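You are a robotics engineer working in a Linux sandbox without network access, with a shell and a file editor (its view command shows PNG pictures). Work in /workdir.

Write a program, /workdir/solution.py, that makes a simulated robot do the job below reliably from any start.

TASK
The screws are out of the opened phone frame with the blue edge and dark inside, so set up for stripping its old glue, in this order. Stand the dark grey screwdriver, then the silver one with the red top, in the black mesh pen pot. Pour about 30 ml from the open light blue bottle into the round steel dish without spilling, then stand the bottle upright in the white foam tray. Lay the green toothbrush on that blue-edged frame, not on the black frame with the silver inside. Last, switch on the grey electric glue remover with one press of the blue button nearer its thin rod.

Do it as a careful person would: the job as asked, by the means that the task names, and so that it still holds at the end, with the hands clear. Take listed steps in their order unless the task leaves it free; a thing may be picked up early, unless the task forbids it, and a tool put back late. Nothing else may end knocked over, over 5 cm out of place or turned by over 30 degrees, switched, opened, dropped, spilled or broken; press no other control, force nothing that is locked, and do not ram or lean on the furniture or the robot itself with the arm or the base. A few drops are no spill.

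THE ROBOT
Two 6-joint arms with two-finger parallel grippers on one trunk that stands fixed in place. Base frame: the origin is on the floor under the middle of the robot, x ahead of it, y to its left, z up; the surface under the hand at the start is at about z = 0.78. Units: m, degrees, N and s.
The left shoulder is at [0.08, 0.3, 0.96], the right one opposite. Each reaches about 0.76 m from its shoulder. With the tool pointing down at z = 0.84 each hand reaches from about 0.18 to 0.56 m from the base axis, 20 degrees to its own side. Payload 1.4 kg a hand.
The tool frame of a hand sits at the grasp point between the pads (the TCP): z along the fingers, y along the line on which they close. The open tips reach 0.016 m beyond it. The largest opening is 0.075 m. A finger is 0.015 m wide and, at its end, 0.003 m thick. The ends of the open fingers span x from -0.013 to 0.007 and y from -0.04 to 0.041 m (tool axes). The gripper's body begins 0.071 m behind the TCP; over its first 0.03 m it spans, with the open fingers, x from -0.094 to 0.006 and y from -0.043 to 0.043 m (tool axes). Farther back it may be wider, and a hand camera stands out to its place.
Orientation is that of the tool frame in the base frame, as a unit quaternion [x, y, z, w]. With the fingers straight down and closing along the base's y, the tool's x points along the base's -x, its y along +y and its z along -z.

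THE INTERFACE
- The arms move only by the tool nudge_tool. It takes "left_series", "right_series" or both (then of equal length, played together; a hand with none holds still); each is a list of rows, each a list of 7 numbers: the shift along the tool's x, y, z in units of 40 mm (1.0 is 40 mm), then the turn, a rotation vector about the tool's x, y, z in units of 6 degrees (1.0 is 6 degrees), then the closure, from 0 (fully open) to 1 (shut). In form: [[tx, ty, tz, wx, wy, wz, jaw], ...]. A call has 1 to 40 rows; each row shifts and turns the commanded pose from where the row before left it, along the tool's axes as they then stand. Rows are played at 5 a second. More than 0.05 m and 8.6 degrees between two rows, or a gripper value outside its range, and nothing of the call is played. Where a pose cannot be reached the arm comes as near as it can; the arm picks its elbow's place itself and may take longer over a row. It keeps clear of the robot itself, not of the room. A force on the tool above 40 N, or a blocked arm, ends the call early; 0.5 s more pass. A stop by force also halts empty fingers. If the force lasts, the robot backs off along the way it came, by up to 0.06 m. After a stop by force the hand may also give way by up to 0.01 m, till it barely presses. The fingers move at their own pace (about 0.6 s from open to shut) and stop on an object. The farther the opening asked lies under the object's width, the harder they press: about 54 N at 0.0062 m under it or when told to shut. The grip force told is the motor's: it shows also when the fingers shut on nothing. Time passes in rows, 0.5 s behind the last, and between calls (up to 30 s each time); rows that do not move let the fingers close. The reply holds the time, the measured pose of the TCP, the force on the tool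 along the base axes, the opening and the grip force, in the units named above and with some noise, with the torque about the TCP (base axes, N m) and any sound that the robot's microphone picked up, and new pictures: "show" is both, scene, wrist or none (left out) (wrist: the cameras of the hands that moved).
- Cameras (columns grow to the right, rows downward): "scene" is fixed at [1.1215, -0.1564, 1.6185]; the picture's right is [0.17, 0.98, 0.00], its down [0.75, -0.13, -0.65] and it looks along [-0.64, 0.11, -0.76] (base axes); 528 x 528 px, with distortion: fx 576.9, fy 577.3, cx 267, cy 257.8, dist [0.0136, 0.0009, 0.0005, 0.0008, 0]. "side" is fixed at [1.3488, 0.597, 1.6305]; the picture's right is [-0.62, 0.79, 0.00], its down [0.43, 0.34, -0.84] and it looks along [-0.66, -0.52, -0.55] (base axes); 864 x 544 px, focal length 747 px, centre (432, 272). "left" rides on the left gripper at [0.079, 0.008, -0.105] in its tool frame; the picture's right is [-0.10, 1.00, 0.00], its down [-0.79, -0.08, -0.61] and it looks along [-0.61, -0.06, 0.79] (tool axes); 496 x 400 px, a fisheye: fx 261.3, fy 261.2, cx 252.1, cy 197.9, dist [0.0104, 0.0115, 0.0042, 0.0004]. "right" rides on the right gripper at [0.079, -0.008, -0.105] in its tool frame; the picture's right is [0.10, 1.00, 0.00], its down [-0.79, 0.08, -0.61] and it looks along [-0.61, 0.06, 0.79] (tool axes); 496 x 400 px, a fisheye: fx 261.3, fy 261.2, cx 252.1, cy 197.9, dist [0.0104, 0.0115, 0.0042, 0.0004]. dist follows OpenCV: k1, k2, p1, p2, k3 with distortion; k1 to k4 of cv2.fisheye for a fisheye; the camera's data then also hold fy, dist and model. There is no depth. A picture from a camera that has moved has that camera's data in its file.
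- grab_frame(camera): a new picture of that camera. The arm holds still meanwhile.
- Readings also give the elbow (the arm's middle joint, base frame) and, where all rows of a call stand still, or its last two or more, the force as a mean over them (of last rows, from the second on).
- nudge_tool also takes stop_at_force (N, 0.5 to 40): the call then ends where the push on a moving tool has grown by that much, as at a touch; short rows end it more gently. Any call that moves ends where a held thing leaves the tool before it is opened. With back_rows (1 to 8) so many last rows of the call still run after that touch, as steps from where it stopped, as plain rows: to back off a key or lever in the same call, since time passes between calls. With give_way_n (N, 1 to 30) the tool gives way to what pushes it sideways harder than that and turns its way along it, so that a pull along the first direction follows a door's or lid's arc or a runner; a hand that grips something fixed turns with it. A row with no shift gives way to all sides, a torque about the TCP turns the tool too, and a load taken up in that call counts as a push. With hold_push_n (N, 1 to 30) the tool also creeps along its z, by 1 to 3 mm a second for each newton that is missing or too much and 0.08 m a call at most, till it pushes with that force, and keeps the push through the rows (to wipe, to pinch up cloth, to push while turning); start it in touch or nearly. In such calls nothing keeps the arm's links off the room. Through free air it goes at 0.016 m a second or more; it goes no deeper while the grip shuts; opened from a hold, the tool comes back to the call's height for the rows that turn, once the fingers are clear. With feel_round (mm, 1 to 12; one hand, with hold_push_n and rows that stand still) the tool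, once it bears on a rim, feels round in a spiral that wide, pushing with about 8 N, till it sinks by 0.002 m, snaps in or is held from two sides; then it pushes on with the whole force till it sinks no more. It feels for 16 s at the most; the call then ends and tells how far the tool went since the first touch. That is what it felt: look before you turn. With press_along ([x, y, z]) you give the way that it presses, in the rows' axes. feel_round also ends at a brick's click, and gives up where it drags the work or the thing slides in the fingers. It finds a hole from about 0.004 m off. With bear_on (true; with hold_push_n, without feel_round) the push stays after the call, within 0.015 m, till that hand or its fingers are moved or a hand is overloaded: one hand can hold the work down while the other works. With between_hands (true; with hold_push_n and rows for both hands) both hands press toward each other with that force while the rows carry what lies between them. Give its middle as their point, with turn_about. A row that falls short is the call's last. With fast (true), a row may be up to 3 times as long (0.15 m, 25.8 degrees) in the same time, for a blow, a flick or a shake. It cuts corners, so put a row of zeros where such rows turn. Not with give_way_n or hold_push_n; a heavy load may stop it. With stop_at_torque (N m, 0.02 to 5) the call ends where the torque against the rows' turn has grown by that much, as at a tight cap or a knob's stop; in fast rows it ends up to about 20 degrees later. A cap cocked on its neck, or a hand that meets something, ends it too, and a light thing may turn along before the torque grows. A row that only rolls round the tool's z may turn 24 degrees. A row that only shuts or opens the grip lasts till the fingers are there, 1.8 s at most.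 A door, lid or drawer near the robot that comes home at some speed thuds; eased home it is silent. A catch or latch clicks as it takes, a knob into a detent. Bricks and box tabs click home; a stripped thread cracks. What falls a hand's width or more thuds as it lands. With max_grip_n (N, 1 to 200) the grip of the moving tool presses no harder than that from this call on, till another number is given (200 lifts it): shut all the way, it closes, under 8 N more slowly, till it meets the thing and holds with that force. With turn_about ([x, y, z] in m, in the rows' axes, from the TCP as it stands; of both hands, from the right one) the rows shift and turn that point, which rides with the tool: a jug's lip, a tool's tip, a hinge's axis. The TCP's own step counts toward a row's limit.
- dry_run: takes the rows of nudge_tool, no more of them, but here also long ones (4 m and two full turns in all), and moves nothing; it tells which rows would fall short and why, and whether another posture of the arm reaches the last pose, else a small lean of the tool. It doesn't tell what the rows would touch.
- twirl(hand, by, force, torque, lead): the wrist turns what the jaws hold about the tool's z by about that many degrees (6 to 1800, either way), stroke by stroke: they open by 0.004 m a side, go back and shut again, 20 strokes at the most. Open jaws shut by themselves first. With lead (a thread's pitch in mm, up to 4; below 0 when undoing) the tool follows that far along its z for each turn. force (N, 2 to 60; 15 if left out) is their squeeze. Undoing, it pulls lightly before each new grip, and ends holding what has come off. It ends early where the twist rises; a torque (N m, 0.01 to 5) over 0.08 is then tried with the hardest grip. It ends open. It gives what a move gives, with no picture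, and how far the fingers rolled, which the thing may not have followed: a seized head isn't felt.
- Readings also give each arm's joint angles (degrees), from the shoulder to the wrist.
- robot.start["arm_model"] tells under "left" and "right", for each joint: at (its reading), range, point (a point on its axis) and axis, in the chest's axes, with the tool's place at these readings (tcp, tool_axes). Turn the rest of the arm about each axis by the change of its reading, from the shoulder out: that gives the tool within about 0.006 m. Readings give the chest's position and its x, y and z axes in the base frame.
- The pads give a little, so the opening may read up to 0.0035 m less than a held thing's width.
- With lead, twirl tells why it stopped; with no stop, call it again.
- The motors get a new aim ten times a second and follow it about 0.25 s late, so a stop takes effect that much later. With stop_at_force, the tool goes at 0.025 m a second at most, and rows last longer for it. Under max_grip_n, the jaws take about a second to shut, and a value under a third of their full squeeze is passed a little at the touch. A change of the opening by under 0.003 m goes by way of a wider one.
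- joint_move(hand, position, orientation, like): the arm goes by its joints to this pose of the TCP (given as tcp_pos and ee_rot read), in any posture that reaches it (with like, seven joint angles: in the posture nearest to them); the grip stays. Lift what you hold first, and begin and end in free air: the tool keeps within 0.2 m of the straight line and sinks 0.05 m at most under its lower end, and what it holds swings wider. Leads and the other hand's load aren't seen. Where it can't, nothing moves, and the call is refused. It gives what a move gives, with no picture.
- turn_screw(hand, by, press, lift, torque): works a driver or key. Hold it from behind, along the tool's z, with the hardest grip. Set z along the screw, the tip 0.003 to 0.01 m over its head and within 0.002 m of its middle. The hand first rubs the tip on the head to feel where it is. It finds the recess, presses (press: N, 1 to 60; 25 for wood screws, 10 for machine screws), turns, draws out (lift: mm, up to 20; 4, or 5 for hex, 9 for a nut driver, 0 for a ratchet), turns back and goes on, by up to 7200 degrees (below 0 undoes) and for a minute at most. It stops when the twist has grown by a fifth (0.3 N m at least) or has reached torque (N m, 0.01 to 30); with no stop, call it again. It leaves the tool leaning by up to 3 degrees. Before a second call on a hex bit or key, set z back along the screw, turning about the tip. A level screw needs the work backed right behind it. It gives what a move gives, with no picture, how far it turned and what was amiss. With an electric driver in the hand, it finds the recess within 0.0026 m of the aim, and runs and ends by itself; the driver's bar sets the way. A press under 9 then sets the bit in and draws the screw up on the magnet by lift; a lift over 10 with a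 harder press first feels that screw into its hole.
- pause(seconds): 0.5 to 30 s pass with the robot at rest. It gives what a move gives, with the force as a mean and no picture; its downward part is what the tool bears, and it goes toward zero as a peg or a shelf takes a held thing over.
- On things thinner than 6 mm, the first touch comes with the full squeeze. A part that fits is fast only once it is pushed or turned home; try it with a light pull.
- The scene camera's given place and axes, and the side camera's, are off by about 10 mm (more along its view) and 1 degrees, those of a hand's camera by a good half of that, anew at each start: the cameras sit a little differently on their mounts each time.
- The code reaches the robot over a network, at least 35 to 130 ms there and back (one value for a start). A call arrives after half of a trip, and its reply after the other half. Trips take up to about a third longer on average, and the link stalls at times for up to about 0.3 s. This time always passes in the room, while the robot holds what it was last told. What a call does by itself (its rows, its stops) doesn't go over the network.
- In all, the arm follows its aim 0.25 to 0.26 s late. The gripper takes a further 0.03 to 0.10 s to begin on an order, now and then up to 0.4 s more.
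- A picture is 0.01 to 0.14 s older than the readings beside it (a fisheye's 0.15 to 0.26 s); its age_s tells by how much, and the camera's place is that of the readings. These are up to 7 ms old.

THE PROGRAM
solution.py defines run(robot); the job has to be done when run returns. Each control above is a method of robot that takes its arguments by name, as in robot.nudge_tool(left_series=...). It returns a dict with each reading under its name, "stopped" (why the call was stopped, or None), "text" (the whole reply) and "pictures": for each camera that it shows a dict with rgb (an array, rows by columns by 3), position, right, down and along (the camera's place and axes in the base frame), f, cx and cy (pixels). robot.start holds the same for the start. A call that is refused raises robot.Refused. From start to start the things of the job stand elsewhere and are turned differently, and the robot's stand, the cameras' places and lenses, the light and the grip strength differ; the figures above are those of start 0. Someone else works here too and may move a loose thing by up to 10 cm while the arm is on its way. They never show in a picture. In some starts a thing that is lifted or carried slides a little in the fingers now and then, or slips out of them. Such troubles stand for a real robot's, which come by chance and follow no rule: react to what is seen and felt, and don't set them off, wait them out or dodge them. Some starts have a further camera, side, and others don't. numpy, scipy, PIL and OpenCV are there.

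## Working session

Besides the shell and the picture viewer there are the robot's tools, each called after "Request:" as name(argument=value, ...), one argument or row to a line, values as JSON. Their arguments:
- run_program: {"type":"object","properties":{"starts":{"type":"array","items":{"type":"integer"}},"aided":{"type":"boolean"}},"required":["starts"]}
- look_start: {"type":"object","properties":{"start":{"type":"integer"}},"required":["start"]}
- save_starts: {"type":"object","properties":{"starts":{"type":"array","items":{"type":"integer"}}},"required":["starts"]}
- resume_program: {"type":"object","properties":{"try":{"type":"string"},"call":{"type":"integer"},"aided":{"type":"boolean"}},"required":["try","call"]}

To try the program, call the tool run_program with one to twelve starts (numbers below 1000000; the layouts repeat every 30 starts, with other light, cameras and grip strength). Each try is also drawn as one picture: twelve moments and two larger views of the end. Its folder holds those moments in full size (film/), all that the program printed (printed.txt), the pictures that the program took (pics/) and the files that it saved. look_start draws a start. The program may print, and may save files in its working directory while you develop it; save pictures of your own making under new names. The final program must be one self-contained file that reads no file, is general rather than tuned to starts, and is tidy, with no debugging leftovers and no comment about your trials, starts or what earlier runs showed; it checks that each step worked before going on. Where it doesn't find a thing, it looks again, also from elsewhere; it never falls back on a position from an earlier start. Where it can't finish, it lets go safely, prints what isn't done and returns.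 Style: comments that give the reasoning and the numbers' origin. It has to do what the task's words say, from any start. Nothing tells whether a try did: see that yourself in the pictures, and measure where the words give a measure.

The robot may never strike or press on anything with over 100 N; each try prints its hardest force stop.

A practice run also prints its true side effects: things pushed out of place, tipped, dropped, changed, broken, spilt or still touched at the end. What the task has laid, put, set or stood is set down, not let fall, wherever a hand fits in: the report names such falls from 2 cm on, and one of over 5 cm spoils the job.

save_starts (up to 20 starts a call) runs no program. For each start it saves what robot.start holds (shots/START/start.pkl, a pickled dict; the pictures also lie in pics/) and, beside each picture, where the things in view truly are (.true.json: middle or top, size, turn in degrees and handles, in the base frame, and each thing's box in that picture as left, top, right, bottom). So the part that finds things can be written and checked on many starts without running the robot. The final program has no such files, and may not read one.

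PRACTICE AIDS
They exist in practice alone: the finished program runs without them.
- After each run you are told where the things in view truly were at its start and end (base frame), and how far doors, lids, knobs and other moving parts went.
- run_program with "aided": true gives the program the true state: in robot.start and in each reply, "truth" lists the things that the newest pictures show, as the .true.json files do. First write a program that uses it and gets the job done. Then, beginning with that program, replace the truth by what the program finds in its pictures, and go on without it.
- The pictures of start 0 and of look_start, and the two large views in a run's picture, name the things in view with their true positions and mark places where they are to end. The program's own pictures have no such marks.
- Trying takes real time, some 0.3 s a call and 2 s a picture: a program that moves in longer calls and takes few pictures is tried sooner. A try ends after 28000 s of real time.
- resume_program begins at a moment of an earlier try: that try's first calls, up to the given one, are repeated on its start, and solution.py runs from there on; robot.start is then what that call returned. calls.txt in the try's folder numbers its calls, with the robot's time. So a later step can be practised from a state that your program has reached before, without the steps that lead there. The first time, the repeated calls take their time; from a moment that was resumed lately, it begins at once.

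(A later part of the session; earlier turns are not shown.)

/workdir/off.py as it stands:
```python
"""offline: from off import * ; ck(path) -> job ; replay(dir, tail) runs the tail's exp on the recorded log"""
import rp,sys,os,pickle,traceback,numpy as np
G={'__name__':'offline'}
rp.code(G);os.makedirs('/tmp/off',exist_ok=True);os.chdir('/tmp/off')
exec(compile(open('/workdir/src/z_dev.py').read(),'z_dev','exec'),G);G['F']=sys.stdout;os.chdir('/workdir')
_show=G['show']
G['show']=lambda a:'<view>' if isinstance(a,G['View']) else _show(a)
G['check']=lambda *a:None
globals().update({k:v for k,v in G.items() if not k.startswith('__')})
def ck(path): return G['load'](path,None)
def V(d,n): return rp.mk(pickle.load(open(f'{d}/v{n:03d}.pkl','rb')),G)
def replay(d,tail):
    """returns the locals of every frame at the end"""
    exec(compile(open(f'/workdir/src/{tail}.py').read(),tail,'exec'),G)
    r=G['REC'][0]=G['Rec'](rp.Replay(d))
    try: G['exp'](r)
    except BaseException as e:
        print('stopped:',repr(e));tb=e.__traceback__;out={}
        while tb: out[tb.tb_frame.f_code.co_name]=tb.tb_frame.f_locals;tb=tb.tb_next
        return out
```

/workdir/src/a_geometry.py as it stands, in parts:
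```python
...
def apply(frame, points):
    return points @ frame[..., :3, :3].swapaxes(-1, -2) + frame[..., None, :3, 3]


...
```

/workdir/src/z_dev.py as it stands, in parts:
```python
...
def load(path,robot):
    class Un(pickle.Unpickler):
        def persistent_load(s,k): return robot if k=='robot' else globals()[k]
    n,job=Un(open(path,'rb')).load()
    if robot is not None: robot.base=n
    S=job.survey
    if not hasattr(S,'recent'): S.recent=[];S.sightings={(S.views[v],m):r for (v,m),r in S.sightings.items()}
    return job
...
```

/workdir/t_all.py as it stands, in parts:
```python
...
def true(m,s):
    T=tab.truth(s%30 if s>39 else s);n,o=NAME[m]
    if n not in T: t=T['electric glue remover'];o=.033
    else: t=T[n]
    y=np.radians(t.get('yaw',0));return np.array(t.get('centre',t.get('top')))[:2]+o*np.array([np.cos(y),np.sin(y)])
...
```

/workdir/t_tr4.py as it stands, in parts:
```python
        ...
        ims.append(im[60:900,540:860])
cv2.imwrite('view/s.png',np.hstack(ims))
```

```bash
cd /workdir; sed -n 44,215p runs/027_start27/out.txt | cut -c1-170; cat runs/027_start27/printed.txt
```

```text
   [held] 124 err [ 7. -0.  0.] tilt 1 0.8 w 0.0085
   [held] 125 err [ 7. -0.  0.] tilt 1 0.7 w 0.0085
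 125   94  551 hold silver screwdriver 0.0085 <v029 left> (-28.6 0.0 7.2 |-0)
 125   99  559 way silver screwdriver left 0.5273 [-0.042  0.2   -2.885  0.023  0.013]
   [held] 126 err [ 2.  1. -1.] tilt 79 78.5 w 0.0085
   [held] 128 err [ 3.  1. -2.] tilt 79 78.4 w 0.0085
 128   99  577 hold silver screwdriver 0.0085 <v030 left> (-28.6 0.0 7.2 |-0)
 130   99  579 there? pen pot 0.7345 0.0017 <v031 left> <v032 scene> <v033 side>
   [held] 133 err [ 2.  2. -1.] tilt 79 78.7 w 0.0085
 133   99  587 put silver screwdriver 0.0015 0.0085 <v034 left>
 135  100  589 there? pen pot 0.8190 0.0024 <v035 left> <v036 scene> <v037 side>
   [held] 136 err [ 15. -22.   5.] tilt 78 78.8 w 0.0214
 141  101  607 in pot silver screwdriver 0.9136 [-0.878  0.439  0.02 ] (485.0 80.0 780.0 |0) <v038 left>
== checkpoint 4 call 141 rss 416
 146  105  633 locate steel dish 0.9261 (646.6 -108.5 780.0 |0) <v039 right> <v040 right>
 150  109  647 locate white foam tray 0.9550 (728.0 -257.8 780.0 |-89) <v041 right> <v042 right>
 154  111  658 locate light blue bottle 0.9329 (643.2 -252.1 780.0 |0) <v043 right> <v044 right>
 155  111  662 plan light blue bottle left -11.0000 [ 0.525  2.85   0.993  0.069  2.85  -0.907 -0.564  0.07   0.025 -1.336]
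 155  121  672 plan light blue bottle right 0.4096 [ 0.686 -0.949  1.076  0.078  1.879  0.232 -0.068  0.086  0.025  3.142]
 158  122  685 near pen pot 0.2928 0.7328 0.0011
 159  122  688 hover light blue bottle 0.9622 (640.6 -242.3 780.0 |0) 0.0101 <v045 right>
 163  122  692 down light blue bottle 0.0008 (642.6 -246.2 854.4 |126)
 165  122  696 shut light blue bottle 0.0361 <v046 right>
   [held] 166 err [-2. -2.  7.] tilt 2 2.2 w 0.0361
   [held] 167 err [-2. -2.  7.] tilt 2 2.2 w 0.0361
 167  122  701 hold light blue bottle 0.0361 <v047 right> (66.6 -0.0 33.5 |109)
 167  122  702 slide 0.6720 (-1.3 0.0 3.2 |0) -1.1238
   [held] 168 err [-5.  2.  6.] tilt 52 52.0 w 0.0361
   [held] 172 err [-6.  2.  6.] tilt 53 52.7 w 0.0361
 172  122  713 hold light blue bottle 0.0361 <v048 right> (66.6 -0.0 33.5 |109)
 172  123  713 slide 0.6952 (-1.5 0.0 2.8 |0) 0.2679
 172  123  713 there? steel dish 0.9204 0.0050 <v049 right>
 172  123  713 gauge None 0.0000 1.0000 (646.6 -108.5 780.0 |0) <v050 right>
 172  124  714 way light blue bottle right 0.8168 [2.15  0.387 0.432 0.072]
   [held] 173 err [-2.  2.  4.] tilt 51 49.6 w 0.0361
   [held] 179 err [-3.  2.  5.] tilt 51 49.9 w 0.0361
 179  124  738 hold light blue bottle 0.0361 <v051 right> (66.6 -0.0 33.5 |109)
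 179  124  738 slide 0.6459 (-0.1 0.0 1.9 |0) -0.0410
 181  125  741 there? steel dish 0.9407 0.0018 <v052 right> <v053 scene> <v054 side>
   [held] 182 err [2. 2. 3.] tilt 70 69.3 w 0.0361
   [held] 188 err [3. 2. 4.] tilt 84 82.9 w 0.0361
 188  125  807 tipped 83.0000 83.8470 82.9020 [ 0.006 -0.008  0.089] <v055 right>
   [held] 189 err [-2.  2.  4.] tilt 51 49.8 w 0.0361
   [held] 190 err [-5.  2. 10.] tilt 52 51.8 w 0.0352
   [held] 192 err [-7.  2. 12.] tilt 53 52.8 w 0.035
 192  125  864 hold light blue bottle 0.0350 <v056 right> (66.6 -0.0 33.5 |109)
 192  125  865 slide 0.6811 (-2.3 0.0 7.1 |0) -4.1139
 192  125  865 there? steel dish 0.9170 0.0054 <v057 right>
 192  125  865 gauge 82.9020 0.3442 1.0000 (646.6 -108.5 780.0 |0) <v058 right>
 192  126  866 way light blue bottle right 1.0147 [-1.424  1.578 -0.333  0.072]
   [held] 193 err [3. 0. 1.] tilt 50 49.9 w 0.035
 195  127  879 near pen pot 0.2587 0.7350 0.0012
   [held] 197 err [3. 0. 1.] tilt 50 49.8 w 0.035
 197  127  886 hold light blue bottle 0.0350 <v059 right> (61.8 0.0 45.2 |111)
 197  127  886 slide 0.6896 (-0.5 0.0 -0.4 |0) 1.1030
 199  127  891 there? steel dish 0.9348 0.0019 <v060 right> <v061 scene> <v062 side>
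   [held] 200 err [ 3. -0.  4.] tilt 65 68.8 w 0.035
   [held] 207 err [ 4. -1.  4.] tilt 77 81.6 w 0.035
 207  127  942 tipped 81.2881 82.5648 81.5634 [-0.002  0.012  0.091] <v063 right>
   [held] 208 err [ 0. -0.  5.] tilt 46 49.7 w 0.035
   [held] 209 err [-5.  2.  5.] tilt 52 51.3 w 0.035
   [held] 214 err [-4.  1.  5.] tilt 53 52.3 w 0.035
 214  128  971 hold light blue bottle 0.0350 <v064 right> (61.8 0.0 45.2 |111)
 214  128  971 slide 0.6851 (-0.8 0.0 1.3 |0) -3.4358
 214  128  971 there? steel dish 0.9207 0.0052 <v065 right>
 214  128  971 gauge 81.5629 1.0514 0.9999 (646.6 -108.5 780.0 |0) <v066 right>
 214  129  973 way light blue bottle right 1.0167 [-1.44   1.575 -0.353  0.076]
   [held] 215 err [1. 0. 3.] tilt 46 49.6 w 0.035
 217  130  984 near pen pot 0.2596 0.7345 0.0010
   [held] 220 err [1. 1. 3.] tilt 47 49.9 w 0.035
 220  130  992 hold light blue bottle 0.0350 <v067 right> (61.8 0.0 45.2 |111)
 220  130  992 slide 0.6868 (-0.9 0.0 0.5 |0) -3.1735
 222  130  996 there? steel dish 0.9338 0.0014 <v068 right> <v069 scene> <v070 side>
   [held] 226 err [ 4. -1.  4.] tilt 80 83.9 w 0.035
   [held] 230 err [ 4. -0.  5.] tilt 81 85.3 w 0.035
 230  130 1036 tipped 85.0629 86.3297 85.3153 [-0.002  0.011  0.088] <v071 right>
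   [held] 231 err [-1. -1.  5.] tilt 46 49.6 w 0.035
   [held] 232 err [-5.  2.  5.] tilt 52 51.4 w 0.035
   [held] 236 err [-5.  1.  5.] tilt 53 52.2 w 0.035
 236  130 1061 hold light blue bottle 0.0350 <v072 right> (61.8 0.0 45.2 |111)
 236  130 1062 slide 0.6864 (-0.4 0.0 1.3 |0) -4.2644
 236  131 1062 there? steel dish 0.9169 0.0059 <v073 right>
 236  131 1062 gauge 85.3148 1.0514 0.9997 (646.6 -108.5 780.0 |0) <v074 right>
 236  131 1063 way light blue bottle right 0.9303 [-1.469  1.597 -0.453  0.09 ]
   [held] 237 err [3. 1. 1.] tilt 49 49.7 w 0.035
 239  132 1073 near pen pot 0.2612 0.7364 0.0011
   [held] 240 err [3. 1. 1.] tilt 49 49.7 w 0.035
 240  132 1077 hold light blue bottle 0.0350 <v075 right> (57.9 0.0 51.0 |113)
 240  132 1077 slide 0.6849 (1.0 0.0 -1.6 |0) -0.7985
 242  133 1080 there? steel dish 0.9390 0.0016 <v076 right> <v077 scene> <v078 side>
   [held] 251 err [5. 0. 3.] tilt 83 83.8 w 0.035
 251  133 1119 tipped 83.5504 84.9731 83.8010 [-0.001  0.011  0.1  ] <v079 right>
   [held] 252 err [-0. -1.  1.] tilt 49 49.7 w 0.035
   [held] 253 err [-3.  3.  3.] tilt 52 51.4 w 0.035
   [held] 257 err [-4.  2.  4.] tilt 53 52.0 w 0.035
 257  133 1141 hold light blue bottle 0.0350 <v080 right> (57.9 0.0 51.0 |113)
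 257  133 1142 slide 0.6868 (-0.3 0.0 0.1 |0) 0.2651
 257  133 1142 there? steel dish 0.9182 0.0054 <v081 right>
 257  133 1142 gauge 83.8010 0.3442 0.9999 (646.6 -108.5 780.0 |0) <v082 right>
 257  134 1143 way light blue bottle right 0.9336 [-1.489  1.57  -0.465  0.076]
   [held] 258 err [3. 0. 1.] tilt 49 49.6 w 0.035
 260  135 1153 near pen pot 0.2629 0.7358 0.0011
   [held] 261 err [3. 1. 1.] tilt 49 49.5 w 0.035
 261  135 1156 hold light blue bottle 0.0350 <v083 right> (57.9 0.0 51.0 |113)
 261  135 1157 slide 0.6846 (-0.5 0.0 -0.8 |0) 1.0716
 263  135 1160 there? steel dish 0.9386 0.0017 <v084 right> <v085 scene> <v086 side>
   [held] 270 err [ 5. -1.  3.] tilt 86 87.2 w 0.035
 270  135 1209 tipped 87.3010 88.3179 87.1591 [-0.001  0.011  0.087] <v087 right>
   [held] 271 err [ 0. -1.  2.] tilt 49 49.7 w 0.035
   [held] 272 err [-4.  2.  3.] tilt 52 51.5 w 0.035
   [held] 275 err [-4.  3.  3.] tilt 53 51.8 w 0.035
 275  136 1228 hold light blue bottle 0.0350 <v088 right> (57.9 0.0 51.0 |113)
 275  136 1229 slide 0.6848 (0.2 0.0 -0.5 |0) -0.3946
 275  136 1229 there? steel dish 0.9153 0.0051 <v089 right>
 275  136 1229 gauge 87.1590 9.0784 0.9985 (646.6 -108.5 780.0 |0) <v090 right>
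 275  137 1230 way light blue bottle right 0.9295 [-1.489  1.571 -0.482  0.082]
   [held] 276 err [3. 1. 1.] tilt 49 49.6 w 0.035
 278  137 1241 near pen pot 0.2607 0.7361 0.0011
   [held] 280 err [3. 0. 1.] tilt 50 50.0 w 0.035
 280  137 1246 hold light blue bottle 0.0350 <v091 right> (57.9 0.0 51.0 |113)
 280  138 1246 slide 0.6884 (1.0 0.0 -0.9 |0) -0.8262
 282  138 1250 there? steel dish 0.9400 0.0015 <v092 right> <v093 scene> <v094 side>
   [held] 284 err [ 5. -1.  2.] tilt 86 86.4 w 0.035
   [held] 289 err [ 5. -2.  2.] tilt 90 90.5 w 0.035
 289  138 1303 tipped 90.6590 91.6891 90.4908 [0.    0.011 0.094] <v095 right>
   [held] 290 err [-0. -1.  4.] tilt 48 49.8 w 0.035
   [held] 291 err [-5.  2.  4.] tilt 52 51.4 w 0.0347
   [held] 293 err [-4.  1.  4.] tilt 52 51.4 w 0.0347
 293  138 1323 hold light blue bottle 0.0347 <v096 right> (57.9 0.0 51.0 |113)
 293  138 1323 slide 0.6815 (-0.6 0.0 0.8 |0) -1.6721
 293  138 1323 there? steel dish 0.9173 0.0057 <v097 right>
 293  138 1323 gauge 90.4908 25.2637 0.9758 (646.6 -108.5 780.0 |0) <v098 right>
 293  140 1324 way light blue bottle right 0.9254 [-1.514  1.58  -0.544  0.08 ]
   [held] 294 err [3. 0. 3.] tilt 48 49.7 w 0.035
 296  141 1336 near pen pot 0.2618 0.7350 0.0010
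   [held] 298 err [2. 1. 2.] tilt 48 49.8 w 0.0347
 298  141 1342 hold light blue bottle 0.0347 <v099 right> (57.9 0.0 51.0 |113)
 298  141 1343 slide 0.6784 (0.0 0.0 -0.4 |0) -2.4159
 300  141 1347 there? steel dish 0.9324 0.0008 <v100 right> <v101 scene> <v102 side>
   [held] 307 err [ 5. -1.  4.] tilt 88 91.7 w 0.0347
 307  141 1383 tipped 91.6749 92.6637 91.6502 [0.001 0.01  0.091] <v103 right>
   [held] 308 err [-1. -0.  3.] tilt 48 49.6 w 0.0347
   [held] 309 err [-4.  2.  4.] tilt 53 52.0 w 0.0347
   [held] 314 err [-4.  2.  4.] tilt 53 52.2 w 0.0347
 314  141 1407 hold light blue bottle 0.0347 <v104 right> (57.9 0.0 51.0 |113)
 314  142 1407 slide 0.6792 (-0.5 0.0 1.1 |0) -1.6479
 314  142 1407 there? steel dish 0.9175 0.0061 <v105 right>
 314  142 1408 gauge 91.6502 24.7981 0.9762 (646.6 -108.5 780.0 |0) <v106 right>
 314  143 1409 way light blue bottle right 0.9291 [2.104 0.323 0.442 0.08 ]
   [held] 315 err [-1.  1.  3.] tilt 47 49.9 w 0.035
   [held] 317 err [-0.  0.  2.] tilt 47 49.9 w 0.035
 317  143 1430 hold light blue bottle 0.0350 <v107 right> (57.9 0.0 51.0 |113)
 317  144 1430 slide 0.6779 (2.7 0.0 -0.6 |0) -3.8881
 319  144 1434 there? steel dish 0.9522 0.0020 <v108 right> <v109 scene> <v110 side>
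   [held] 320 err [4. 1. 2.] tilt 66 69.3 w 0.035
   [held] 326 err [5. 2. 4.] tilt 89 93.0 w 0.0347
 326  144 1471 tipped 92.9507 93.8462 93.0415 [ 0.006 -0.007  0.093] <v111 right>
   [held] 327 err [-1.  1.  3.] tilt 47 49.9 w 0.0347
   [held] 328 err [-5.  2.  5.] tilt 52 51.3 w 0.0347
   [held] 330 err [-5.  3.  5.] tilt 53 51.7 w 0.0347
 330  144 1501 hold light blue bottle 0.0347 <v112 right> (57.9 0.0 51.0 |113)
 330  145 1502 slide 0.6750 (-0.8 0.0 1.1 |0) -2.2561
 330  145 1503 there? steel dish 0.9142 0.0054 <v113 right>
 330  145 1503 gauge 93.0412 25.7301 0.9802 (646.6 -108.5 780.0 |0) <v114 right>
 330  146 1505 way light blue bottle right 0.9306 [-1.492  1.546 -0.403  0.087]
   [held] 331 err [2. 0. 3.] tilt 47 49.4 w 0.0347
 333  147 1517 near pen pot 0.2639 0.7339 0.0012
   [held] 335 err [ 2. -0.  3.] tilt 47 49.9 w 0.0347
 335  147 1523 hold light blue bottle 0.0347 <v115 right> (57.9 0.0 51.0 |113)
 335  147 1523 slide 0.6830 (-0.2 0.0 0.2 |0) -2.7006
 337  148 1527 there? steel dish 0.9408 0.0022 <v116 right> <v117 scene> <v118 side>
   [held] 339 err [ 3. -1.  5.] tilt 84 90.2 w 0.0347
Done: get to know the bench
Done: find the things
Done: stand the dark grey screwdriver in the pen pot
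Could not stand the silver screwdriver in the pen pot: the left arm did not finish its move (stopped in row 1 (left hand): the held thing left the tool; the commanded pose is now the measured one).
Done: stand the silver screwdriver in the pen pot
Could not pour 30 ml into the steel dish: the bottle gives no more than 30 ml.
Could not pour 30 ml into the steel dish: the bottle gives no more than 30 ml.
Could not pour 30 ml into the steel dish: the right arm did not finish its move (held back).
Could not pour 30 ml into the steel dish: the bottle gives no more than 30 ml.
Could not pour 30 ml into the steel dish: the inside of the dish cannot be seen.
Could not clear the hands: the light blue bottle met something on its way down.
Could not clear the hands: the light blue bottle met something on its way down.
Could not clear the hands: the light blue bottle met something on its way down.
Could not clear the hands: the right arm did not finish its move (held back).
Could not clear the hands: the right arm did not finish its move (held back).
Not done: pour 30 ml into the steel dish
Not done: stand the bottle in the foam tray
Not done: lay the toothbrush on the blue-edged frame
Not done: switch on the glue remover
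```

```bash
cd /workdir; for d in runs/025_* runs/027_*; do echo "$d: $(grep ' gauge ' $d/out.txt | head -9 | awk '{printf "%.1f:%.1f  ", $5,$6}')"; done; for s in 22 15 19; do echo == $s; cat runs/027_start$s/printed.txt | grep -v Done; done
```

```text
runs/025_start10: 0.0:0.0  79.8:1.1  85.8:10.4  89.9:27.6  
runs/025_start17: 0.0:0.0  80.3:0.0  86.3:15.7  89.4:26.7  90.0:28.1  
runs/025_start18: 0.0:0.0  80.0:2.2  85.4:10.4  89.1:29.0  
runs/025_start20: 0.0:0.0  80.0:0.0  85.7:0.0  91.5:28.1  
runs/025_start3: 0.0:0.0  80.0:0.0  86.3:5.7  91.2:35.7  
runs/025_start4: 0.0:0.0  80.2:0.0  86.1:2.9  91.5:21.6  93.9:30.0  
runs/025_start7: 0.0:0.0  79.6:0.0  85.6:0.7  91.4:33.8  
runs/025_start8: 0.0:0.0  80.4:4.9  85.3:8.2  89.4:24.3  90.8:31.9  
runs/027_start15: 0.0:0.0  82.9:4.1  79.8:0.0  83.1:0.0  86.8:0.0  90.0:8.2  87.3:7.8  90.6:16.6  94.1:32.8  
runs/027_start19: 0.0:0.0  83.1:0.0  84.6:1.1  87.9:18.8  90.5:26.2  91.5:31.4  
runs/027_start2: 0.0:0.0  83.1:0.0  86.7:9.1  90.4:31.9  
runs/027_start22: 0.0:0.0  82.8:0.0  86.0:10.4  86.8:10.4  90.5:25.7  91.4:27.6  92.0:28.5  
runs/027_start26: 0.0:0.0  83.2:0.0  86.5:17.9  89.6:24.3  91.0:34.8  
runs/027_start27: 0.0:0.0  82.9:0.3  81.6:1.1  85.3:1.1  83.8:0.3  87.2:9.1  90.5:25.3  91.7:24.8  93.0:25.7  
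runs/027_start29: 0.0:0.0  83.0:0.0  86.3:8.7  90.1:23.4  92.0:33.8  
runs/027_start9: 0.0:0.0  83.0:0.0  86.4:22.0  88.1:27.6  88.6:27.1  89.0:34.3  
== 22
The dish holds about 29 ml.
== 15
Could not stand the silver screwdriver in the pen pot: the silver screwdriver is not to be seen at the pen pot.
Could not pour 30 ml into the steel dish: no hand can get a close view.
Could not pour 30 ml into the steel dish: no hand can get a close view.
Could not pour 30 ml into the steel dish: no hand can get a close view.
The dish holds about 33 ml.
Could not lay the toothbrush on the blue-edged frame: no hand can take the green toothbrush to its place.
Could not lay the toothbrush on the blue-edged frame: no hand can take the green toothbrush to its place.
Could not lay the toothbrush on the blue-edged frame: no hand can take the green toothbrush to its place.
Could not lay the toothbrush on the blue-edged frame: no hand can take the green toothbrush to its place.
Could not lay the toothbrush on the blue-edged frame: no hand can take the green toothbrush to its place.
Not done: lay the toothbrush on the blue-edged frame
Not done: switch on the glue remover
== 19
Could not stand the dark grey screwdriver in the pen pot: the dark grey screwdriver is no longer where it was.
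The dish holds about 31 ml.
Could not lay the toothbrush on the blue-edged frame: no hand can take the green toothbrush to its place.
Could not lay the toothbrush on the blue-edged frame: no hand can take the green toothbrush to its place.
Could not lay the toothbrush on the blue-edged frame: no hand can take the green toothbrush to its place.
Could not lay the toothbrush on the blue-edged frame: no hand can take the green toothbrush to its place.
Could not lay the toothbrush on the blue-edged frame: no hand can take the green toothbrush to its place.
Not done: lay the toothbrush on the blue-edged frame
Not done: switch on the glue remover
```

```bash
cd /workdir; grep -n -E "SETBACK|truth|\[call| put | way " runs/027_start27/out.txt | grep -v "way light" | cut -c1-220 | head -60; tail -60 runs/027_start27/out.txt | cut -c1-200
```

```text
14:  60   67  358 way dark grey screwdriver left 1.0996 [0.637 0.214 3.142 0.014 0.   ]
19:  67   67  381 put dark grey screwdriver 0.0012 0.0170 <v012 left>
34:   [call 98] stopped in row 1 (left hand): the held thing left the tool; the commanded pose is now the measured one {}
35:  99   81  468 SETBACK the left arm did not finish its move (stopped in row 1 (left hand): the held thing left the tool; the commanded pose is now the measured one)
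47: 125   99  559 way silver screwdriver left 0.5273 [-0.042  0.2   -2.885  0.023  0.013]
53: 133   99  587 put silver screwdriver 0.0015 0.0085 <v034 left>
334: 478  168 2200 SETBACK the bottle gives no more than 30 ml
343: 492  169 2240 put light blue bottle 0.0025 0.0347 <v177 right>
632: 849  278 3894 SETBACK the bottle gives no more than 30 ml
640: 861  281 3940 SETBACK the right arm did not finish its move (held back)
654: 881  284 4016 put light blue bottle 0.0051 0.0347 <v321 right>
948:1230  343 5189 SETBACK the bottle gives no more than 30 ml
957:1242  345 5220 put light blue bottle 0.0063 0.0347 <v462 right>
1137:   [truth] steel screw dish [0.64, -0.12, 0.792] -> [0.64, -0.114, 0.792] -90.0 0 call 1433
1200:   [truth] steel screw dish [0.64, -0.114, 0.792] -> [0.637, -0.108, 0.792] -89.0 0 call 1492
1231:   [truth] steel screw dish [0.637, -0.108, 0.792] -> [0.637, -0.099, 0.792] -91.0 0 call 1517
1260:   [truth] foam screen tray [0.72, -0.27, 0.787] -> [0.718, -0.266, 0.787] -90.0 0 call 1541
1262:   [truth] steel screw dish [0.637, -0.099, 0.792] -> [0.637, -0.082, 0.792] -89.0 0 call 1542
1292:   [truth] steel screw dish [0.637, -0.082, 0.792] -> [0.639, -0.062, 0.792] -88.0 0 call 1572
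1305:   [truth] glue remover power button [0.454, -0.171, 0.807] -> [0.435, -0.172, 0.807] None None call 1584
1314:   [truth] glue remover speed button [0.413, -0.173, 0.807] -> [0.395, -0.184, 0.807] None None call 1589
1315:   [truth] electric glue remover [0.421, -0.173, 0.794] -> [0.403, -0.182, 0.794] 17.0 0 call 1589
1331:1601  427 7056 SETBACK the inside of the dish cannot be seen
1340:1611  429 7109 put light blue bottle 0.0317 0.0345 <v623 right>
1349:1622  432 7176 put light blue bottle 0.0318 0.0345 <v625 right>
1358:1633  434 7231 put light blue bottle 0.0318 0.0345 <v627 right>
   [truth] electric glue remover [0.421, -0.173, 0.794] -> [0.403, -0.182, 0.794] 17.0 0 call 1589
   [held] 1591 err [21. -0. 27.] tilt 45 49.0 w 0.0345
   [held] 1592 err [20.  0. 28.] tilt 26 32.6 w 0.0345
   [held] 1593 err [19.  0. 28.] tilt 26 32.7 w 0.0345
1593  423 6986 locate steel dish 0.8273 (642.8 -50.8 780.0 |0) <v616 right> <v617 right>
   [held] 1594 err [13.  3. 30.] tilt 52 52.1 w 0.0345
   [held] 1596 err [14.  3. 30.] tilt 53 52.5 w 0.0345
1596  423 7013 hold light blue bottle 0.0345 <v618 right> (61.8 -0.0 30.9 |98)
1596  424 7014 slide 0.4054 (-4.8 0.0 -3.1 |0) -18.4592
1596  424 7014 there? steel dish 0.9119 0.0097 <v619 right>
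   [held] 1597 err [22.  1. 30.] tilt 21 27.4 w 0.0345
   [held] 1598 err [21.  1. 26.] tilt 47 50.9 w 0.0345
   [held] 1599 err [21.  0. 26.] tilt 47 50.9 w 0.0345
   [held] 1600 err [21. -3. 29.] tilt 52 54.7 w 0.0345
   [held] 1601 err [21. -3. 29.] tilt 52 54.7 w 0.0345
1601  427 7056 locate steel dish 0.8417 (643.6 -50.0 780.0 |0) <v620 right> <v621 right>
1601  427 7056 SETBACK the inside of the dish cannot be seen
   [held] 1602 err [22.  1. 30.] tilt 21 27.5 w 0.0345
1604  428 7073 way light blue bottle right 1.0656 [2978.923]
   [held] 1605 err [20. -2. 29.] tilt 6 0.5 w 0.0345
1607  429 7089 near pen pot 0.2135 0.7290 0.0007
   [held] 1609 err [19. -2. 29.] tilt 6 0.6 w 0.0345
1609  429 7099 hold light blue bottle 0.0345 <v622 right> (61.8 -0.0 30.9 |98)
1609  429 7099 slide 0.3385 (-6.3 0.0 -3.1 |0) -15.0863
   [held] 1611 err [19. -1. 28.] tilt 8 2.5 w 0.0345
1611  429 7109 put light blue bottle 0.0317 0.0345 <v623 right>
   [held] 1613 err [22.  0. 29.] tilt 21 27.4 w 0.0345
1615  430 7131 way light blue bottle right 1.0536 [0.]
   [held] 1616 err [21. -0. 29.] tilt 5 0.6 w 0.0345
1618  431 7158 near pen pot 0.2021 0.7216 0.0012
   [held] 1620 err [21.  1. 28.] tilt 5 0.2 w 0.0345
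1620  431 7166 hold light blue bottle 0.0345 <v624 right> (61.8 -0.0 30.9 |98)
1620  432 7167 slide 0.3620 (-5.1 0.0 -3.7 |0) -15.6982
   [held] 1622 err [19.  1. 28.] tilt 8 2.6 w 0.0345
1622  432 7176 put light blue bottle 0.0318 0.0345 <v625 right>
   [held] 1624 err [22.  1. 30.] tilt 21 27.4 w 0.0345
1626  433 7198 way light blue bottle right 1.0536 [0.]
   [held] 1627 err [21. -0. 28.] tilt 5 0.5 w 0.0345
1629  434 7218 near pen pot 0.2016 0.7214 0.0012
   [held] 1631 err [20. -0. 28.] tilt 5 0.2 w 0.0345
1631  434 7224 hold light blue bottle 0.0345 <v626 right> (61.8 -0.0 30.9 |98)
1631  434 7224 slide 0.3596 (-5.4 0.0 -3.6 |0) -14.6738
   [held] 1633 err [19. -1. 27.] tilt 7 2.4 w 0.0345
1633  434 7231 put light blue bottle 0.0318 0.0345 <v627 right>
   [held] 1634 err [22.  0. 28.] tilt 5 0.6 w 0.0345
   [held] 1635 err [23.  1. 29.] tilt 22 27.3 w 0.0345
1637  435 7256 way light blue bottle right 1.0631 [2062.95]
   [held] 1638 err [21. -0. 28.] tilt 4 0.3 w 0.0345
1640  436 7281 near pen pot 0.2150 0.7259 0.0009
   [held] 1642 err [21. -1. 28.] tilt 4 0.3 w 0.0345
1642  436 7289 hold light blue bottle 0.0345 <v628 right> (61.8 -0.0 30.9 |98)
1642  437 7290 slide 0.3630 (-9.6 0.0 -1.9 |0) -11.1436
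   [held] 1646 err [23.  1. 30.] tilt 22 27.4 w 0.0345
1648  437 7322 way light blue bottle right 1.0631 [4479.692]
   [held] 1649 err [21. -0. 28.] tilt 4 0.6 w 0.0345
1651  438 7346 near pen pot 0.2140 0.7249 0.0010
   [held] 1653 err [22. -1. 28.] tilt 4 0.2 w 0.0345
1653  438 7353 hold light blue bottle 0.0345 <v629 right> (61.8 -0.0 30.9 |98)
1653  439 7353 slide 0.3448 (-8.8 0.0 -2.3 |0) -11.4660
== end rss 464
```

```bash
cd /workdir; for s in 9 26 29 2 22 15; do echo == $s; grep -E -B1 "tipped" runs/027_start$s/out.txt | grep -v "^--" | awk '/held/{t=$0; sub(/.*tilt /,"",t); split(t,a," "); tt=a[1]} /tipped/{print "   true",tt,"believed",$7, $8,$9,$10,$11}' > /tmp/a; grep " gauge " runs/027_start$s/out.txt | tail -n +2 | awk '{print "gauge",$6,$7}' > /tmp/b; grep -A1 "hold light" runs/027_start$s/out.txt | grep slide | awk '{print $NF}' | tr '\n' ' '; echo; paste /tmp/a /tmp/b; done
```

```text
== 9
-1.9347 2.2550 2.3477 1.5916 2.6865 2.4173 2.0146 2.5500 3.3418 2.2551 2.0434 2.3805 1.2033 
	gauge 0.0000 0.9998
	gauge 22.0221 0.9698
	gauge 27.6042 0.9853
	gauge 27.1344 0.9840
	gauge 34.2694 0.9667
== 26
-0.7084 0.4240 -0.2313 0.0126 -0.8913 0.4614 1.8339 -0.9082 0.0644 -0.4688 -3.1260 -0.0239 
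	gauge 0.0000 0.9996
	gauge 17.9139 0.9561
	gauge 24.3334 0.9835
	gauge 34.7518 0.9732
== 29
0.2590 2.3977 -0.2018 1.1526 -1.6943 1.5905 -1.1098 0.3429 -0.5522 -0.4089 -1.5390 
	gauge 0.0000 0.9997
	gauge 8.6547 0.9836
	gauge 23.4063 0.9677
	gauge 33.7878 0.9647
== 2
-0.4443 0.7245 0.9537 0.9220 1.2888 0.6886 1.2626 0.7678 -1.3603 
	gauge 0.0000 0.9998
	gauge 9.0784 0.9960
	gauge 31.8700 0.9757
== 22
-0.4896 1.1257 0.9006 0.3488 0.9612 0.7624 2.0148 -0.3150 -1.0835 -0.2353 -0.8788 -0.4194 -0.9995 -0.8823 -1.1213 -2.0938 
	gauge 0.0000 0.9995
	gauge 10.3617 0.9983
	gauge 10.3617 0.9988
	gauge 25.7301 0.9842
	gauge 27.6042 0.9850
	gauge 28.5462 0.9864
== 15
0.9968 1.5910 -2.6266 -5.4526 0.9327 0.6895 0.2819 0.5312 -0.2651 0.2592 -0.7672 0.3136 -4.9368 -1.6585 -1.0139 -1.6207 -1.2281 -1.9927 -1.5302 -1.7478 
	gauge 4.1258 0.9961
	gauge 0.0000 0.9963
	gauge 0.0000 0.9993
	gauge 0.0000 0.9980
	gauge 8.2330 0.9788
	gauge 7.8133 0.9693
	gauge 16.5594 0.9471
	gauge 32.8272 0.9734bash: /tmp/a: Is a directory
paste: /tmp/a: Is a directory
bash: /tmp/a: Is a directory
paste: /tmp/a: Is a directory
bash: /tmp/a: Is a directory
paste: /tmp/a: Is a directory
bash: /tmp/a: Is a directory
paste: /tmp/a: Is a directory
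bash: /tmp/a: Is a directory
paste: /tmp/a: Is a directory
bash: /tmp/a: Is a directory
paste: /tmp/a: Is a directory
```

```bash
cd /workdir; cat > t_pourlog.py <<'E'
import sys,re
for d in sys.argv[1:]:
    print('==',d);tt=None;sl=[]
    for l in open(d+'/out.txt'):
        w=l.split()
        if '[held]' in l: tt=l.split('tilt')[1].split()[0]
        elif ' slide ' in l: sl.append('%.1f'%float(w[-1]))
        elif ' tipped ' in l: print('  true',tt,'believed %.1f'%float(w[6]),l[l.index('['):l.index(']')+1],end=' ')
        elif ' gauge ' in l: print('gauge %.1f %.3f'%(float(w[5]),float(w[6])),'slides',sl,re.search(r'v\d+',l)[0]);sl=[]
E
python3 t_pourlog.py runs/027_start{9,26,29,2,22,15,19}
```

```text
== runs/027_start9
gauge 0.0 1.000 slides ['-1.9', '2.3'] v051
  true 85 believed 83.0 [ 0.004 -0.01   0.097] gauge 0.0 1.000 slides ['2.3', '1.6'] v059
  true 89 believed 86.4 [ 0.004 -0.01   0.098] gauge 22.0 0.970 slides ['2.7', '2.4'] v067
  true 91 believed 88.1 [ 0.004 -0.01   0.089] gauge 27.6 0.985 slides ['2.0', '2.5'] v075
  true 91 believed 88.6 [-0.001  0.01   0.089] gauge 27.1 0.984 slides ['3.3', '2.3'] v083
  true 91 believed 89.0 [ 0.004 -0.01   0.099] gauge 34.3 0.967 slides ['2.0', '2.4'] v091
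== runs/027_start26
gauge 0.0 1.000 slides ['-0.7', '0.4'] v052
  true 84 believed 83.2 [ 0.004 -0.01   0.087] gauge 0.0 1.000 slides ['-0.2', '0.0'] v060
  true 87 believed 86.5 [ 0.003 -0.01   0.083] gauge 17.9 0.956 slides ['-0.9', '0.5'] v068
  true 89 believed 89.6 [-0.003  0.009  0.097] gauge 24.3 0.984 slides ['1.8', '-0.9'] v076
  true 92 believed 91.0 [ 0.003 -0.009  0.093] gauge 34.8 0.973 slides ['0.1', '-0.5'] v084
== runs/027_start29
gauge 0.0 1.000 slides ['0.3', '2.4'] v044
  true 82 believed 83.0 [ 0.004 -0.009  0.086] gauge 0.0 1.000 slides ['-0.2', '1.2'] v052
  true 85 believed 86.3 [ 0.004 -0.008  0.087] gauge 8.7 0.984 slides ['-1.7', '1.6'] v060
  true 89 believed 90.1 [ 0.003 -0.008  0.076] gauge 23.4 0.968 slides ['-1.1', '0.3'] v068
  true 91 believed 92.0 [ 0.005 -0.007  0.082] gauge 33.8 0.965 slides ['-0.6', '-0.4'] v076
== runs/027_start2
gauge 0.0 1.000 slides ['-0.4', '0.7'] v047
  true 83 believed 83.2 [ 0.003 -0.01   0.084] gauge 0.0 1.000 slides ['1.0', '0.9'] v055
  true 87 believed 86.7 [-0.001  0.009  0.079] gauge 9.1 0.996 slides ['1.3', '0.7'] v065
  true 91 believed 90.4 [ 0.005 -0.01   0.095] gauge 31.9 0.976 slides ['1.3', '0.8'] v073
== runs/027_start22
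gauge 0.0 1.000 slides ['-0.5', '1.1'] v062
  true 83 believed 82.8 [-0.001  0.01   0.092] gauge 0.0 1.000 slides ['0.9', '0.3'] v072
  true 86 believed 86.0 [-0.002  0.01   0.094] gauge 10.4 0.998 slides ['1.0', '0.8'] v082
  true 85 believed 86.8 [-0.004  0.01   0.097] gauge 10.4 0.999 slides ['2.0', '-0.3', '-1.1'] v093
  true 89 believed 90.5 [ 0.003 -0.011  0.091] gauge 25.7 0.984 slides ['-0.2', '-0.9'] v101
  true 90 believed 91.4 [ 0.003 -0.01   0.086] gauge 27.6 0.985 slides ['-0.4', '-1.0'] v109
  true 90 believed 92.0 [-0.003  0.008  0.099] gauge 28.5 0.986 slides ['-0.9', '-1.1'] v119
== runs/027_start15
gauge 0.0 1.000 slides ['1.0', '1.6'] v086
  true 77 believed 82.9 [0.005 0.008 0.09 ] gauge 4.1 0.996 slides ['-2.6', '-5.5'] v094
  true 77 believed 79.8 [0.007 0.008 0.093] gauge 0.0 0.996 slides ['0.9', '0.7'] v102
  true 80 believed 83.1 [0.006 0.007 0.095] gauge 0.0 0.999 slides ['0.3', '0.5'] v110
  true 84 believed 86.8 [0.005 0.008 0.097] gauge 0.0 0.998 slides ['-0.3', '0.3'] v118
  true 87 believed 90.0 [-0.007 -0.005  0.097] gauge 8.2 0.979 slides ['-0.8', '0.3'] v126
  true 85 believed 87.3 [0.007 0.007 0.093] gauge 7.8 0.969 slides ['-4.9', '-1.7', '-1.0'] v135
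  true 87 believed 90.6 [-0.005 -0.006  0.093] gauge 16.6 0.947 slides ['-1.6', '-1.2'] v143
  true 91 believed 94.1 [0.006 0.006 0.097] gauge 32.8 0.973 slides ['-2.0', '-1.5'] v151
== runs/027_start19
gauge 0.0 1.000 slides ['-0.2', '2.8'] v055
  true 84 believed 83.1 [ 0.003 -0.01   0.097] gauge 0.0 1.000 slides ['1.8', '2.2'] v063
  true 85 believed 84.6 [ 0.003 -0.009  0.093] gauge 1.1 1.000 slides ['1.0', '-2.1', '-2.3'] v072
  true 88 believed 87.9 [ 0.003 -0.008  0.082] gauge 18.8 0.964 slides ['-1.3', '1.8'] v080
  true 90 believed 90.5 [-0.003  0.01   0.1  ] gauge 26.2 0.991 slides ['-0.3', '1.5'] v090
  true 91 believed 91.5 [ 0.003 -0.008  0.099] gauge 31.4 0.982 slides ['0.2', '1.5'] v098
```

```bash
cd /workdir; grep -v "\[held\]" runs/027_start19/out.txt | tail -32 | cut -c1-200;  grep -v "\[held\]" runs/027_start15/out.txt | tail -12 | cut -c1-200; cat t_why.py
```

```text
 273  145 1431 slide 0.6233 (-0.1 0.0 0.8 |0) -1.4406
 275  145 1436 there? white foam tray 0.9541 0.0038 <v100 right> <v101 scene> <v102 side>
 280  145 1447 put light blue bottle 0.0012 0.0348 <v103 right>
 282  145 1450 there? white foam tray 0.8570 0.0040 <v104 right> <v105 scene> <v106 side>
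 288  147 1468 rests light blue bottle 0.8160 (701.7 -238.4 784.0 |48) 0.9147 (701.2 -264.6 780.0 |-89) [-0.026  0.001] <v107 right>
== checkpoint 6 call 288 rss 423
 292  150 1483 locate blue-edged phone frame 0.9778 (430.4 -78.1 780.0 |-33) <v108 right> <v109 right>
 297  154 1507 locate green toothbrush 0.9611 (509.1 222.3 786.0 |-55) <v110 left> <v111 left>
 298  166 1526 plan green toothbrush left 0.0000 [ 0.811  0.35   0.357  0.388 -0.075]
 298  166 1526 plan green toothbrush right -11.0000 [ 0.826 -0.04   0.353  0.866  0.02 ]
 298  166 1526 SETBACK no hand can take the green toothbrush to its place
 302  170 1561 locate blue-edged phone frame 0.9216 (429.0 -77.2 780.0 |-33) <v112 right> <v113 right>
 307  173 1594 locate green toothbrush 0.9578 (508.4 222.2 786.0 |-55) <v114 left> <v115 left>
 308  185 1614 plan green toothbrush left 0.0000 [ 0.635  0.585  0.176  0.241 -0.059]
 308  185 1614 plan green toothbrush right -11.0000 [0.896 0.553 0.773 0.45  0.029]
 308  185 1614 SETBACK no hand can take the green toothbrush to its place
 312  189 1646 locate blue-edged phone frame 0.9768 (429.6 -77.8 780.0 |-33) <v116 right> <v117 right>
 317  192 1670 locate green toothbrush 0.9596 (508.3 222.2 786.0 |-55) <v118 left> <v119 left>
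 318  205 1689 plan green toothbrush left 0.0000 [0.059 0.613 0.164 0.263 0.042]
 318  205 1689 plan green toothbrush right -11.0000 [ 0.27  -0.504  0.058  0.671  0.005]
 318  205 1689 SETBACK no hand can take the green toothbrush to its place
 322  209 1720 locate blue-edged phone frame 0.9504 (428.5 -77.5 780.0 |-33) <v120 right> <v121 right>
 327  213 1744 locate green toothbrush 0.9638 (507.9 222.8 786.0 |-55) <v122 left> <v123 left>
 328  224 1762 plan green toothbrush left 0.0000 [ 0.278  0.251  0.263  0.495 -0.028]
 328  224 1763 plan green toothbrush right -11.0000 [0.23  0.388 0.359 0.578 0.043]
 328  224 1763 SETBACK no hand can take the green toothbrush to its place
 332  228 1787 locate blue-edged phone frame 0.9575 (429.7 -77.5 780.0 |-33) <v124 right> <v125 right>
 337  230 1804 locate green toothbrush 0.9421 (508.1 222.5 786.0 |-55) <v126 left> <v127 left>
 338  239 1816 plan green toothbrush left 0.0000 [0.605 0.612 0.144 0.351 0.006]
 338  239 1816 plan green toothbrush right -11.0000 [ 0.81  -0.233  0.909  0.481  0.062]
 338  239 1816 SETBACK no hand can take the green toothbrush to its place
== end rss 423
 459  219 2401 SETBACK no hand can take the green toothbrush to its place
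 463  221 2449 locate blue-edged phone frame 0.8465 (232.0 -415.2 780.0 |-78) <v173 right> <v174 right>
 467  223 2471 locate green toothbrush 0.9445 (500.7 -265.0 786.0 |-100) <v175 right> <v176 right>
 468  224 2477 plan green toothbrush left -11.0000 [ 0.914 -0.177  0.385  0.495 -0.073]
 468  235 2488 plan green toothbrush right -0.4391 [ 0.209  0.582  0.743  0.742 -0.08 ]
 468  235 2488 SETBACK no hand can take the green toothbrush to its place
 472  237 2547 locate blue-edged phone frame 0.8530 (231.9 -415.8 780.0 |-78) <v177 right> <v178 right>
 476  239 2583 locate green toothbrush 0.9665 (500.5 -265.3 786.0 |-100) <v179 right> <v180 right>
 477  240 2591 plan green toothbrush left -11.0000 [0.94  0.211 0.122 0.414 0.007]
 477  251 2602 plan green toothbrush right -0.4348 [ 0.855  0.579  0.792  0.637 -0.08 ]
 477  251 2602 SETBACK no hand can take the green toothbrush to its place
== end rss 413
from t_plan import *
def why(arm,legs):
    for tools,opening,load,skip in legs:
        tools=tools.reshape(-1,4,4);load=load.reshape(-1,4)
        for T in tools:
            q=arm.chain.backward(T);limbs=arm.limbs(q);room=arm.room
            fing=carried(T,balls(np.vstack([finger_points(opening, sign, 10) for sign in (-1, 1)]), 0.0))
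            f=lambda sh,*a:'%4.0f'%(1000*room.gap(sh,*a)) if len(sh) else '   -'
            print('   tcp',np.round(T[:3,3]*1000),'tilt %3.0f'%np.degrees(np.arccos(-T[2,2])),'q',np.round(np.degrees(q)),'slack %.2f'%arm.slack(q),'gap %4.0f'%(1000*arm.gaps(q,opening,load,skip,True).min()),'body',f(carried(T,HAND[:-2])),'cam',f(carried(T,HAND[-2:])),'limb',f(limbs[4:]),'fing',f(fing,skip,.04),'load',f(carried(T,load),skip,.04))
def best(j,arm,m,grasp,goals,opening,release):
    tools,bounds=grasp;frame=j.places[m]
    def legs(numbers):
        tool = tools(*numbers[:len(bounds)])
        taking = tool[...,None,:,:] @ shift(z=np.array([-0.06, 0])), opening, NOTHING, (m.name,)
        return [taking, *j.legs(m, inverse(tool) @ frame, goals, numbers[len(bounds):], release)]
    v,n=optimise(lambda n:arm.merit(legs(n)),bounds + [b for _, more in goals for b in more], j.random)
    print(m.name,arm.side,round(v,2),n);why(arm,legs(n))
if __name__=='__main__':
    s=int(sys.argv[1]);j=setup(s);pl=j.places
    m=GREY_DRIVER;best(j,j.arms[sys.argv[2]],m,pinch(pl[m],*PINCHES[m]),[into_pot(pl[POT],m)],.025,.028)
    m=BOTTLE;best(j,j.arms['right'],m,clasp(pl[m]),[over_dish(pl[DISH]),into_tray(pl[TRAY])],.07,.06)
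```

```bash
cd /workdir; cat > t_hm.py <<'E'
from off import *
import cv2
def draw(j):
    h=j.room.heights;img=cv2.applyColorMap((h/0.26*255).clip(0,255).astype(np.uint8),cv2.COLORMAP_TURBO);k=5
    img=cv2.resize(img,None,fx=k,fy=k,interpolation=cv2.INTER_NEAREST)
    px=lambda p:(int((p[1]-j.room.ys[0])/.008*k+k/2),int((p[0]-j.room.xs[0])/.008*k+k/2))
    for m,f in j.places.items():
        for p in apply(f,m.shape[:,:3]): cv2.circle(img,px(p),1,(255,255,255),-1)
        cv2.putText(img,m.name[:9],px(f[:3,3]),0,.4,(255,255,255))
    for n,t in j.room.tubes.items(): cv2.circle(img,px(t[0]),int(t[1]/.008*k),(0,0,255),1)
    return img[100:650,100:1000]
if __name__=='__main__':
    ims=[draw(ck(p)) for p in sys.argv[1:]]
    cv2.imwrite('view/s.png',np.vstack(ims))
E
sed -i 's/^if __name__==.*/if 1:/' t_hm.py; python3 t_hm.py runs/027_start19/ck_6.pkl runs/027_start15/ck_6.pkl
```

```text
(no output)
```

View /workdir/view/s.png

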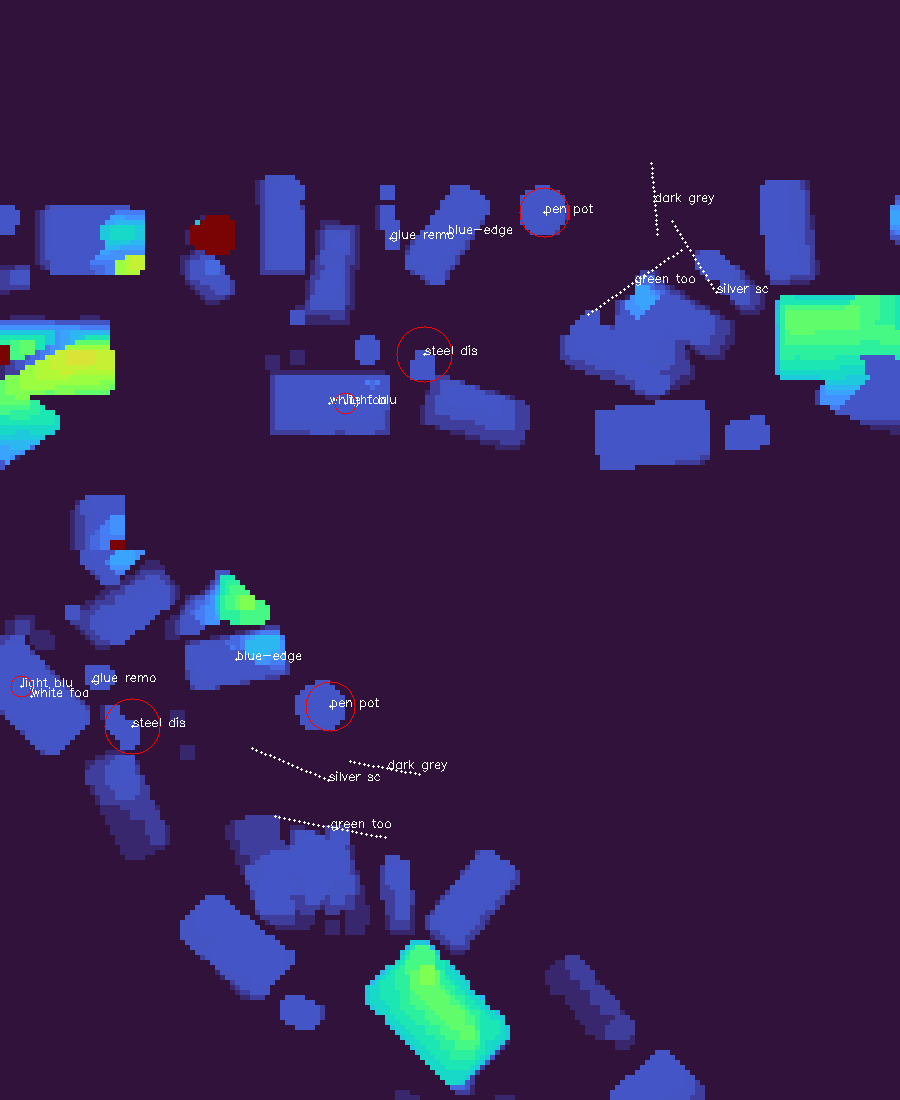

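```bash
cd /workdir; python3 - <<'E'
import cv2,numpy as np
a=[cv2.imread(f) for f in ['shots/19/pics/000_scene.png','shots/15/pics/000_scene.png']] if __import__('os').path.exists('shots/19/pics/000_scene.png') else None
if a is None: import glob;print(glob.glob('shots/19/*'),glob.glob('shots/19/pics/*'))
else:
    b=[cv2.resize(cv2.imread(f),(528,426)) for f in ['runs/027_start19/v110.png','runs/027_start15/v173.png']]
    cv2.imwrite('view/s.png',np.vstack([np.hstack(a),np.hstack(b)]))
E
python3 - <<'E'
import json,glob
T=json.load(open(glob.glob('/workdir/shots/19/pics/*scene.true.json')[0]))
T=T if isinstance(T,list) else T.get('things',T)
for t in T:
    if 'size' in t and t['size'][2]>0.02: print(t['name'],t.get('centre'),t['size'])
E
```

```text
pen pot [0.412, 0.072, 0.829] [0.08, 0.08, 0.098]
alcohol bottle [0.633, -0.207, 0.841] [0.037, 0.037, 0.123]
steel screw dish [0.64, -0.12, 0.792] [0.092, 0.09, 0.025]Traceback (most recent call last):
  File "<stdin>", line 5, in <module>
IndexError: list index out of range
```

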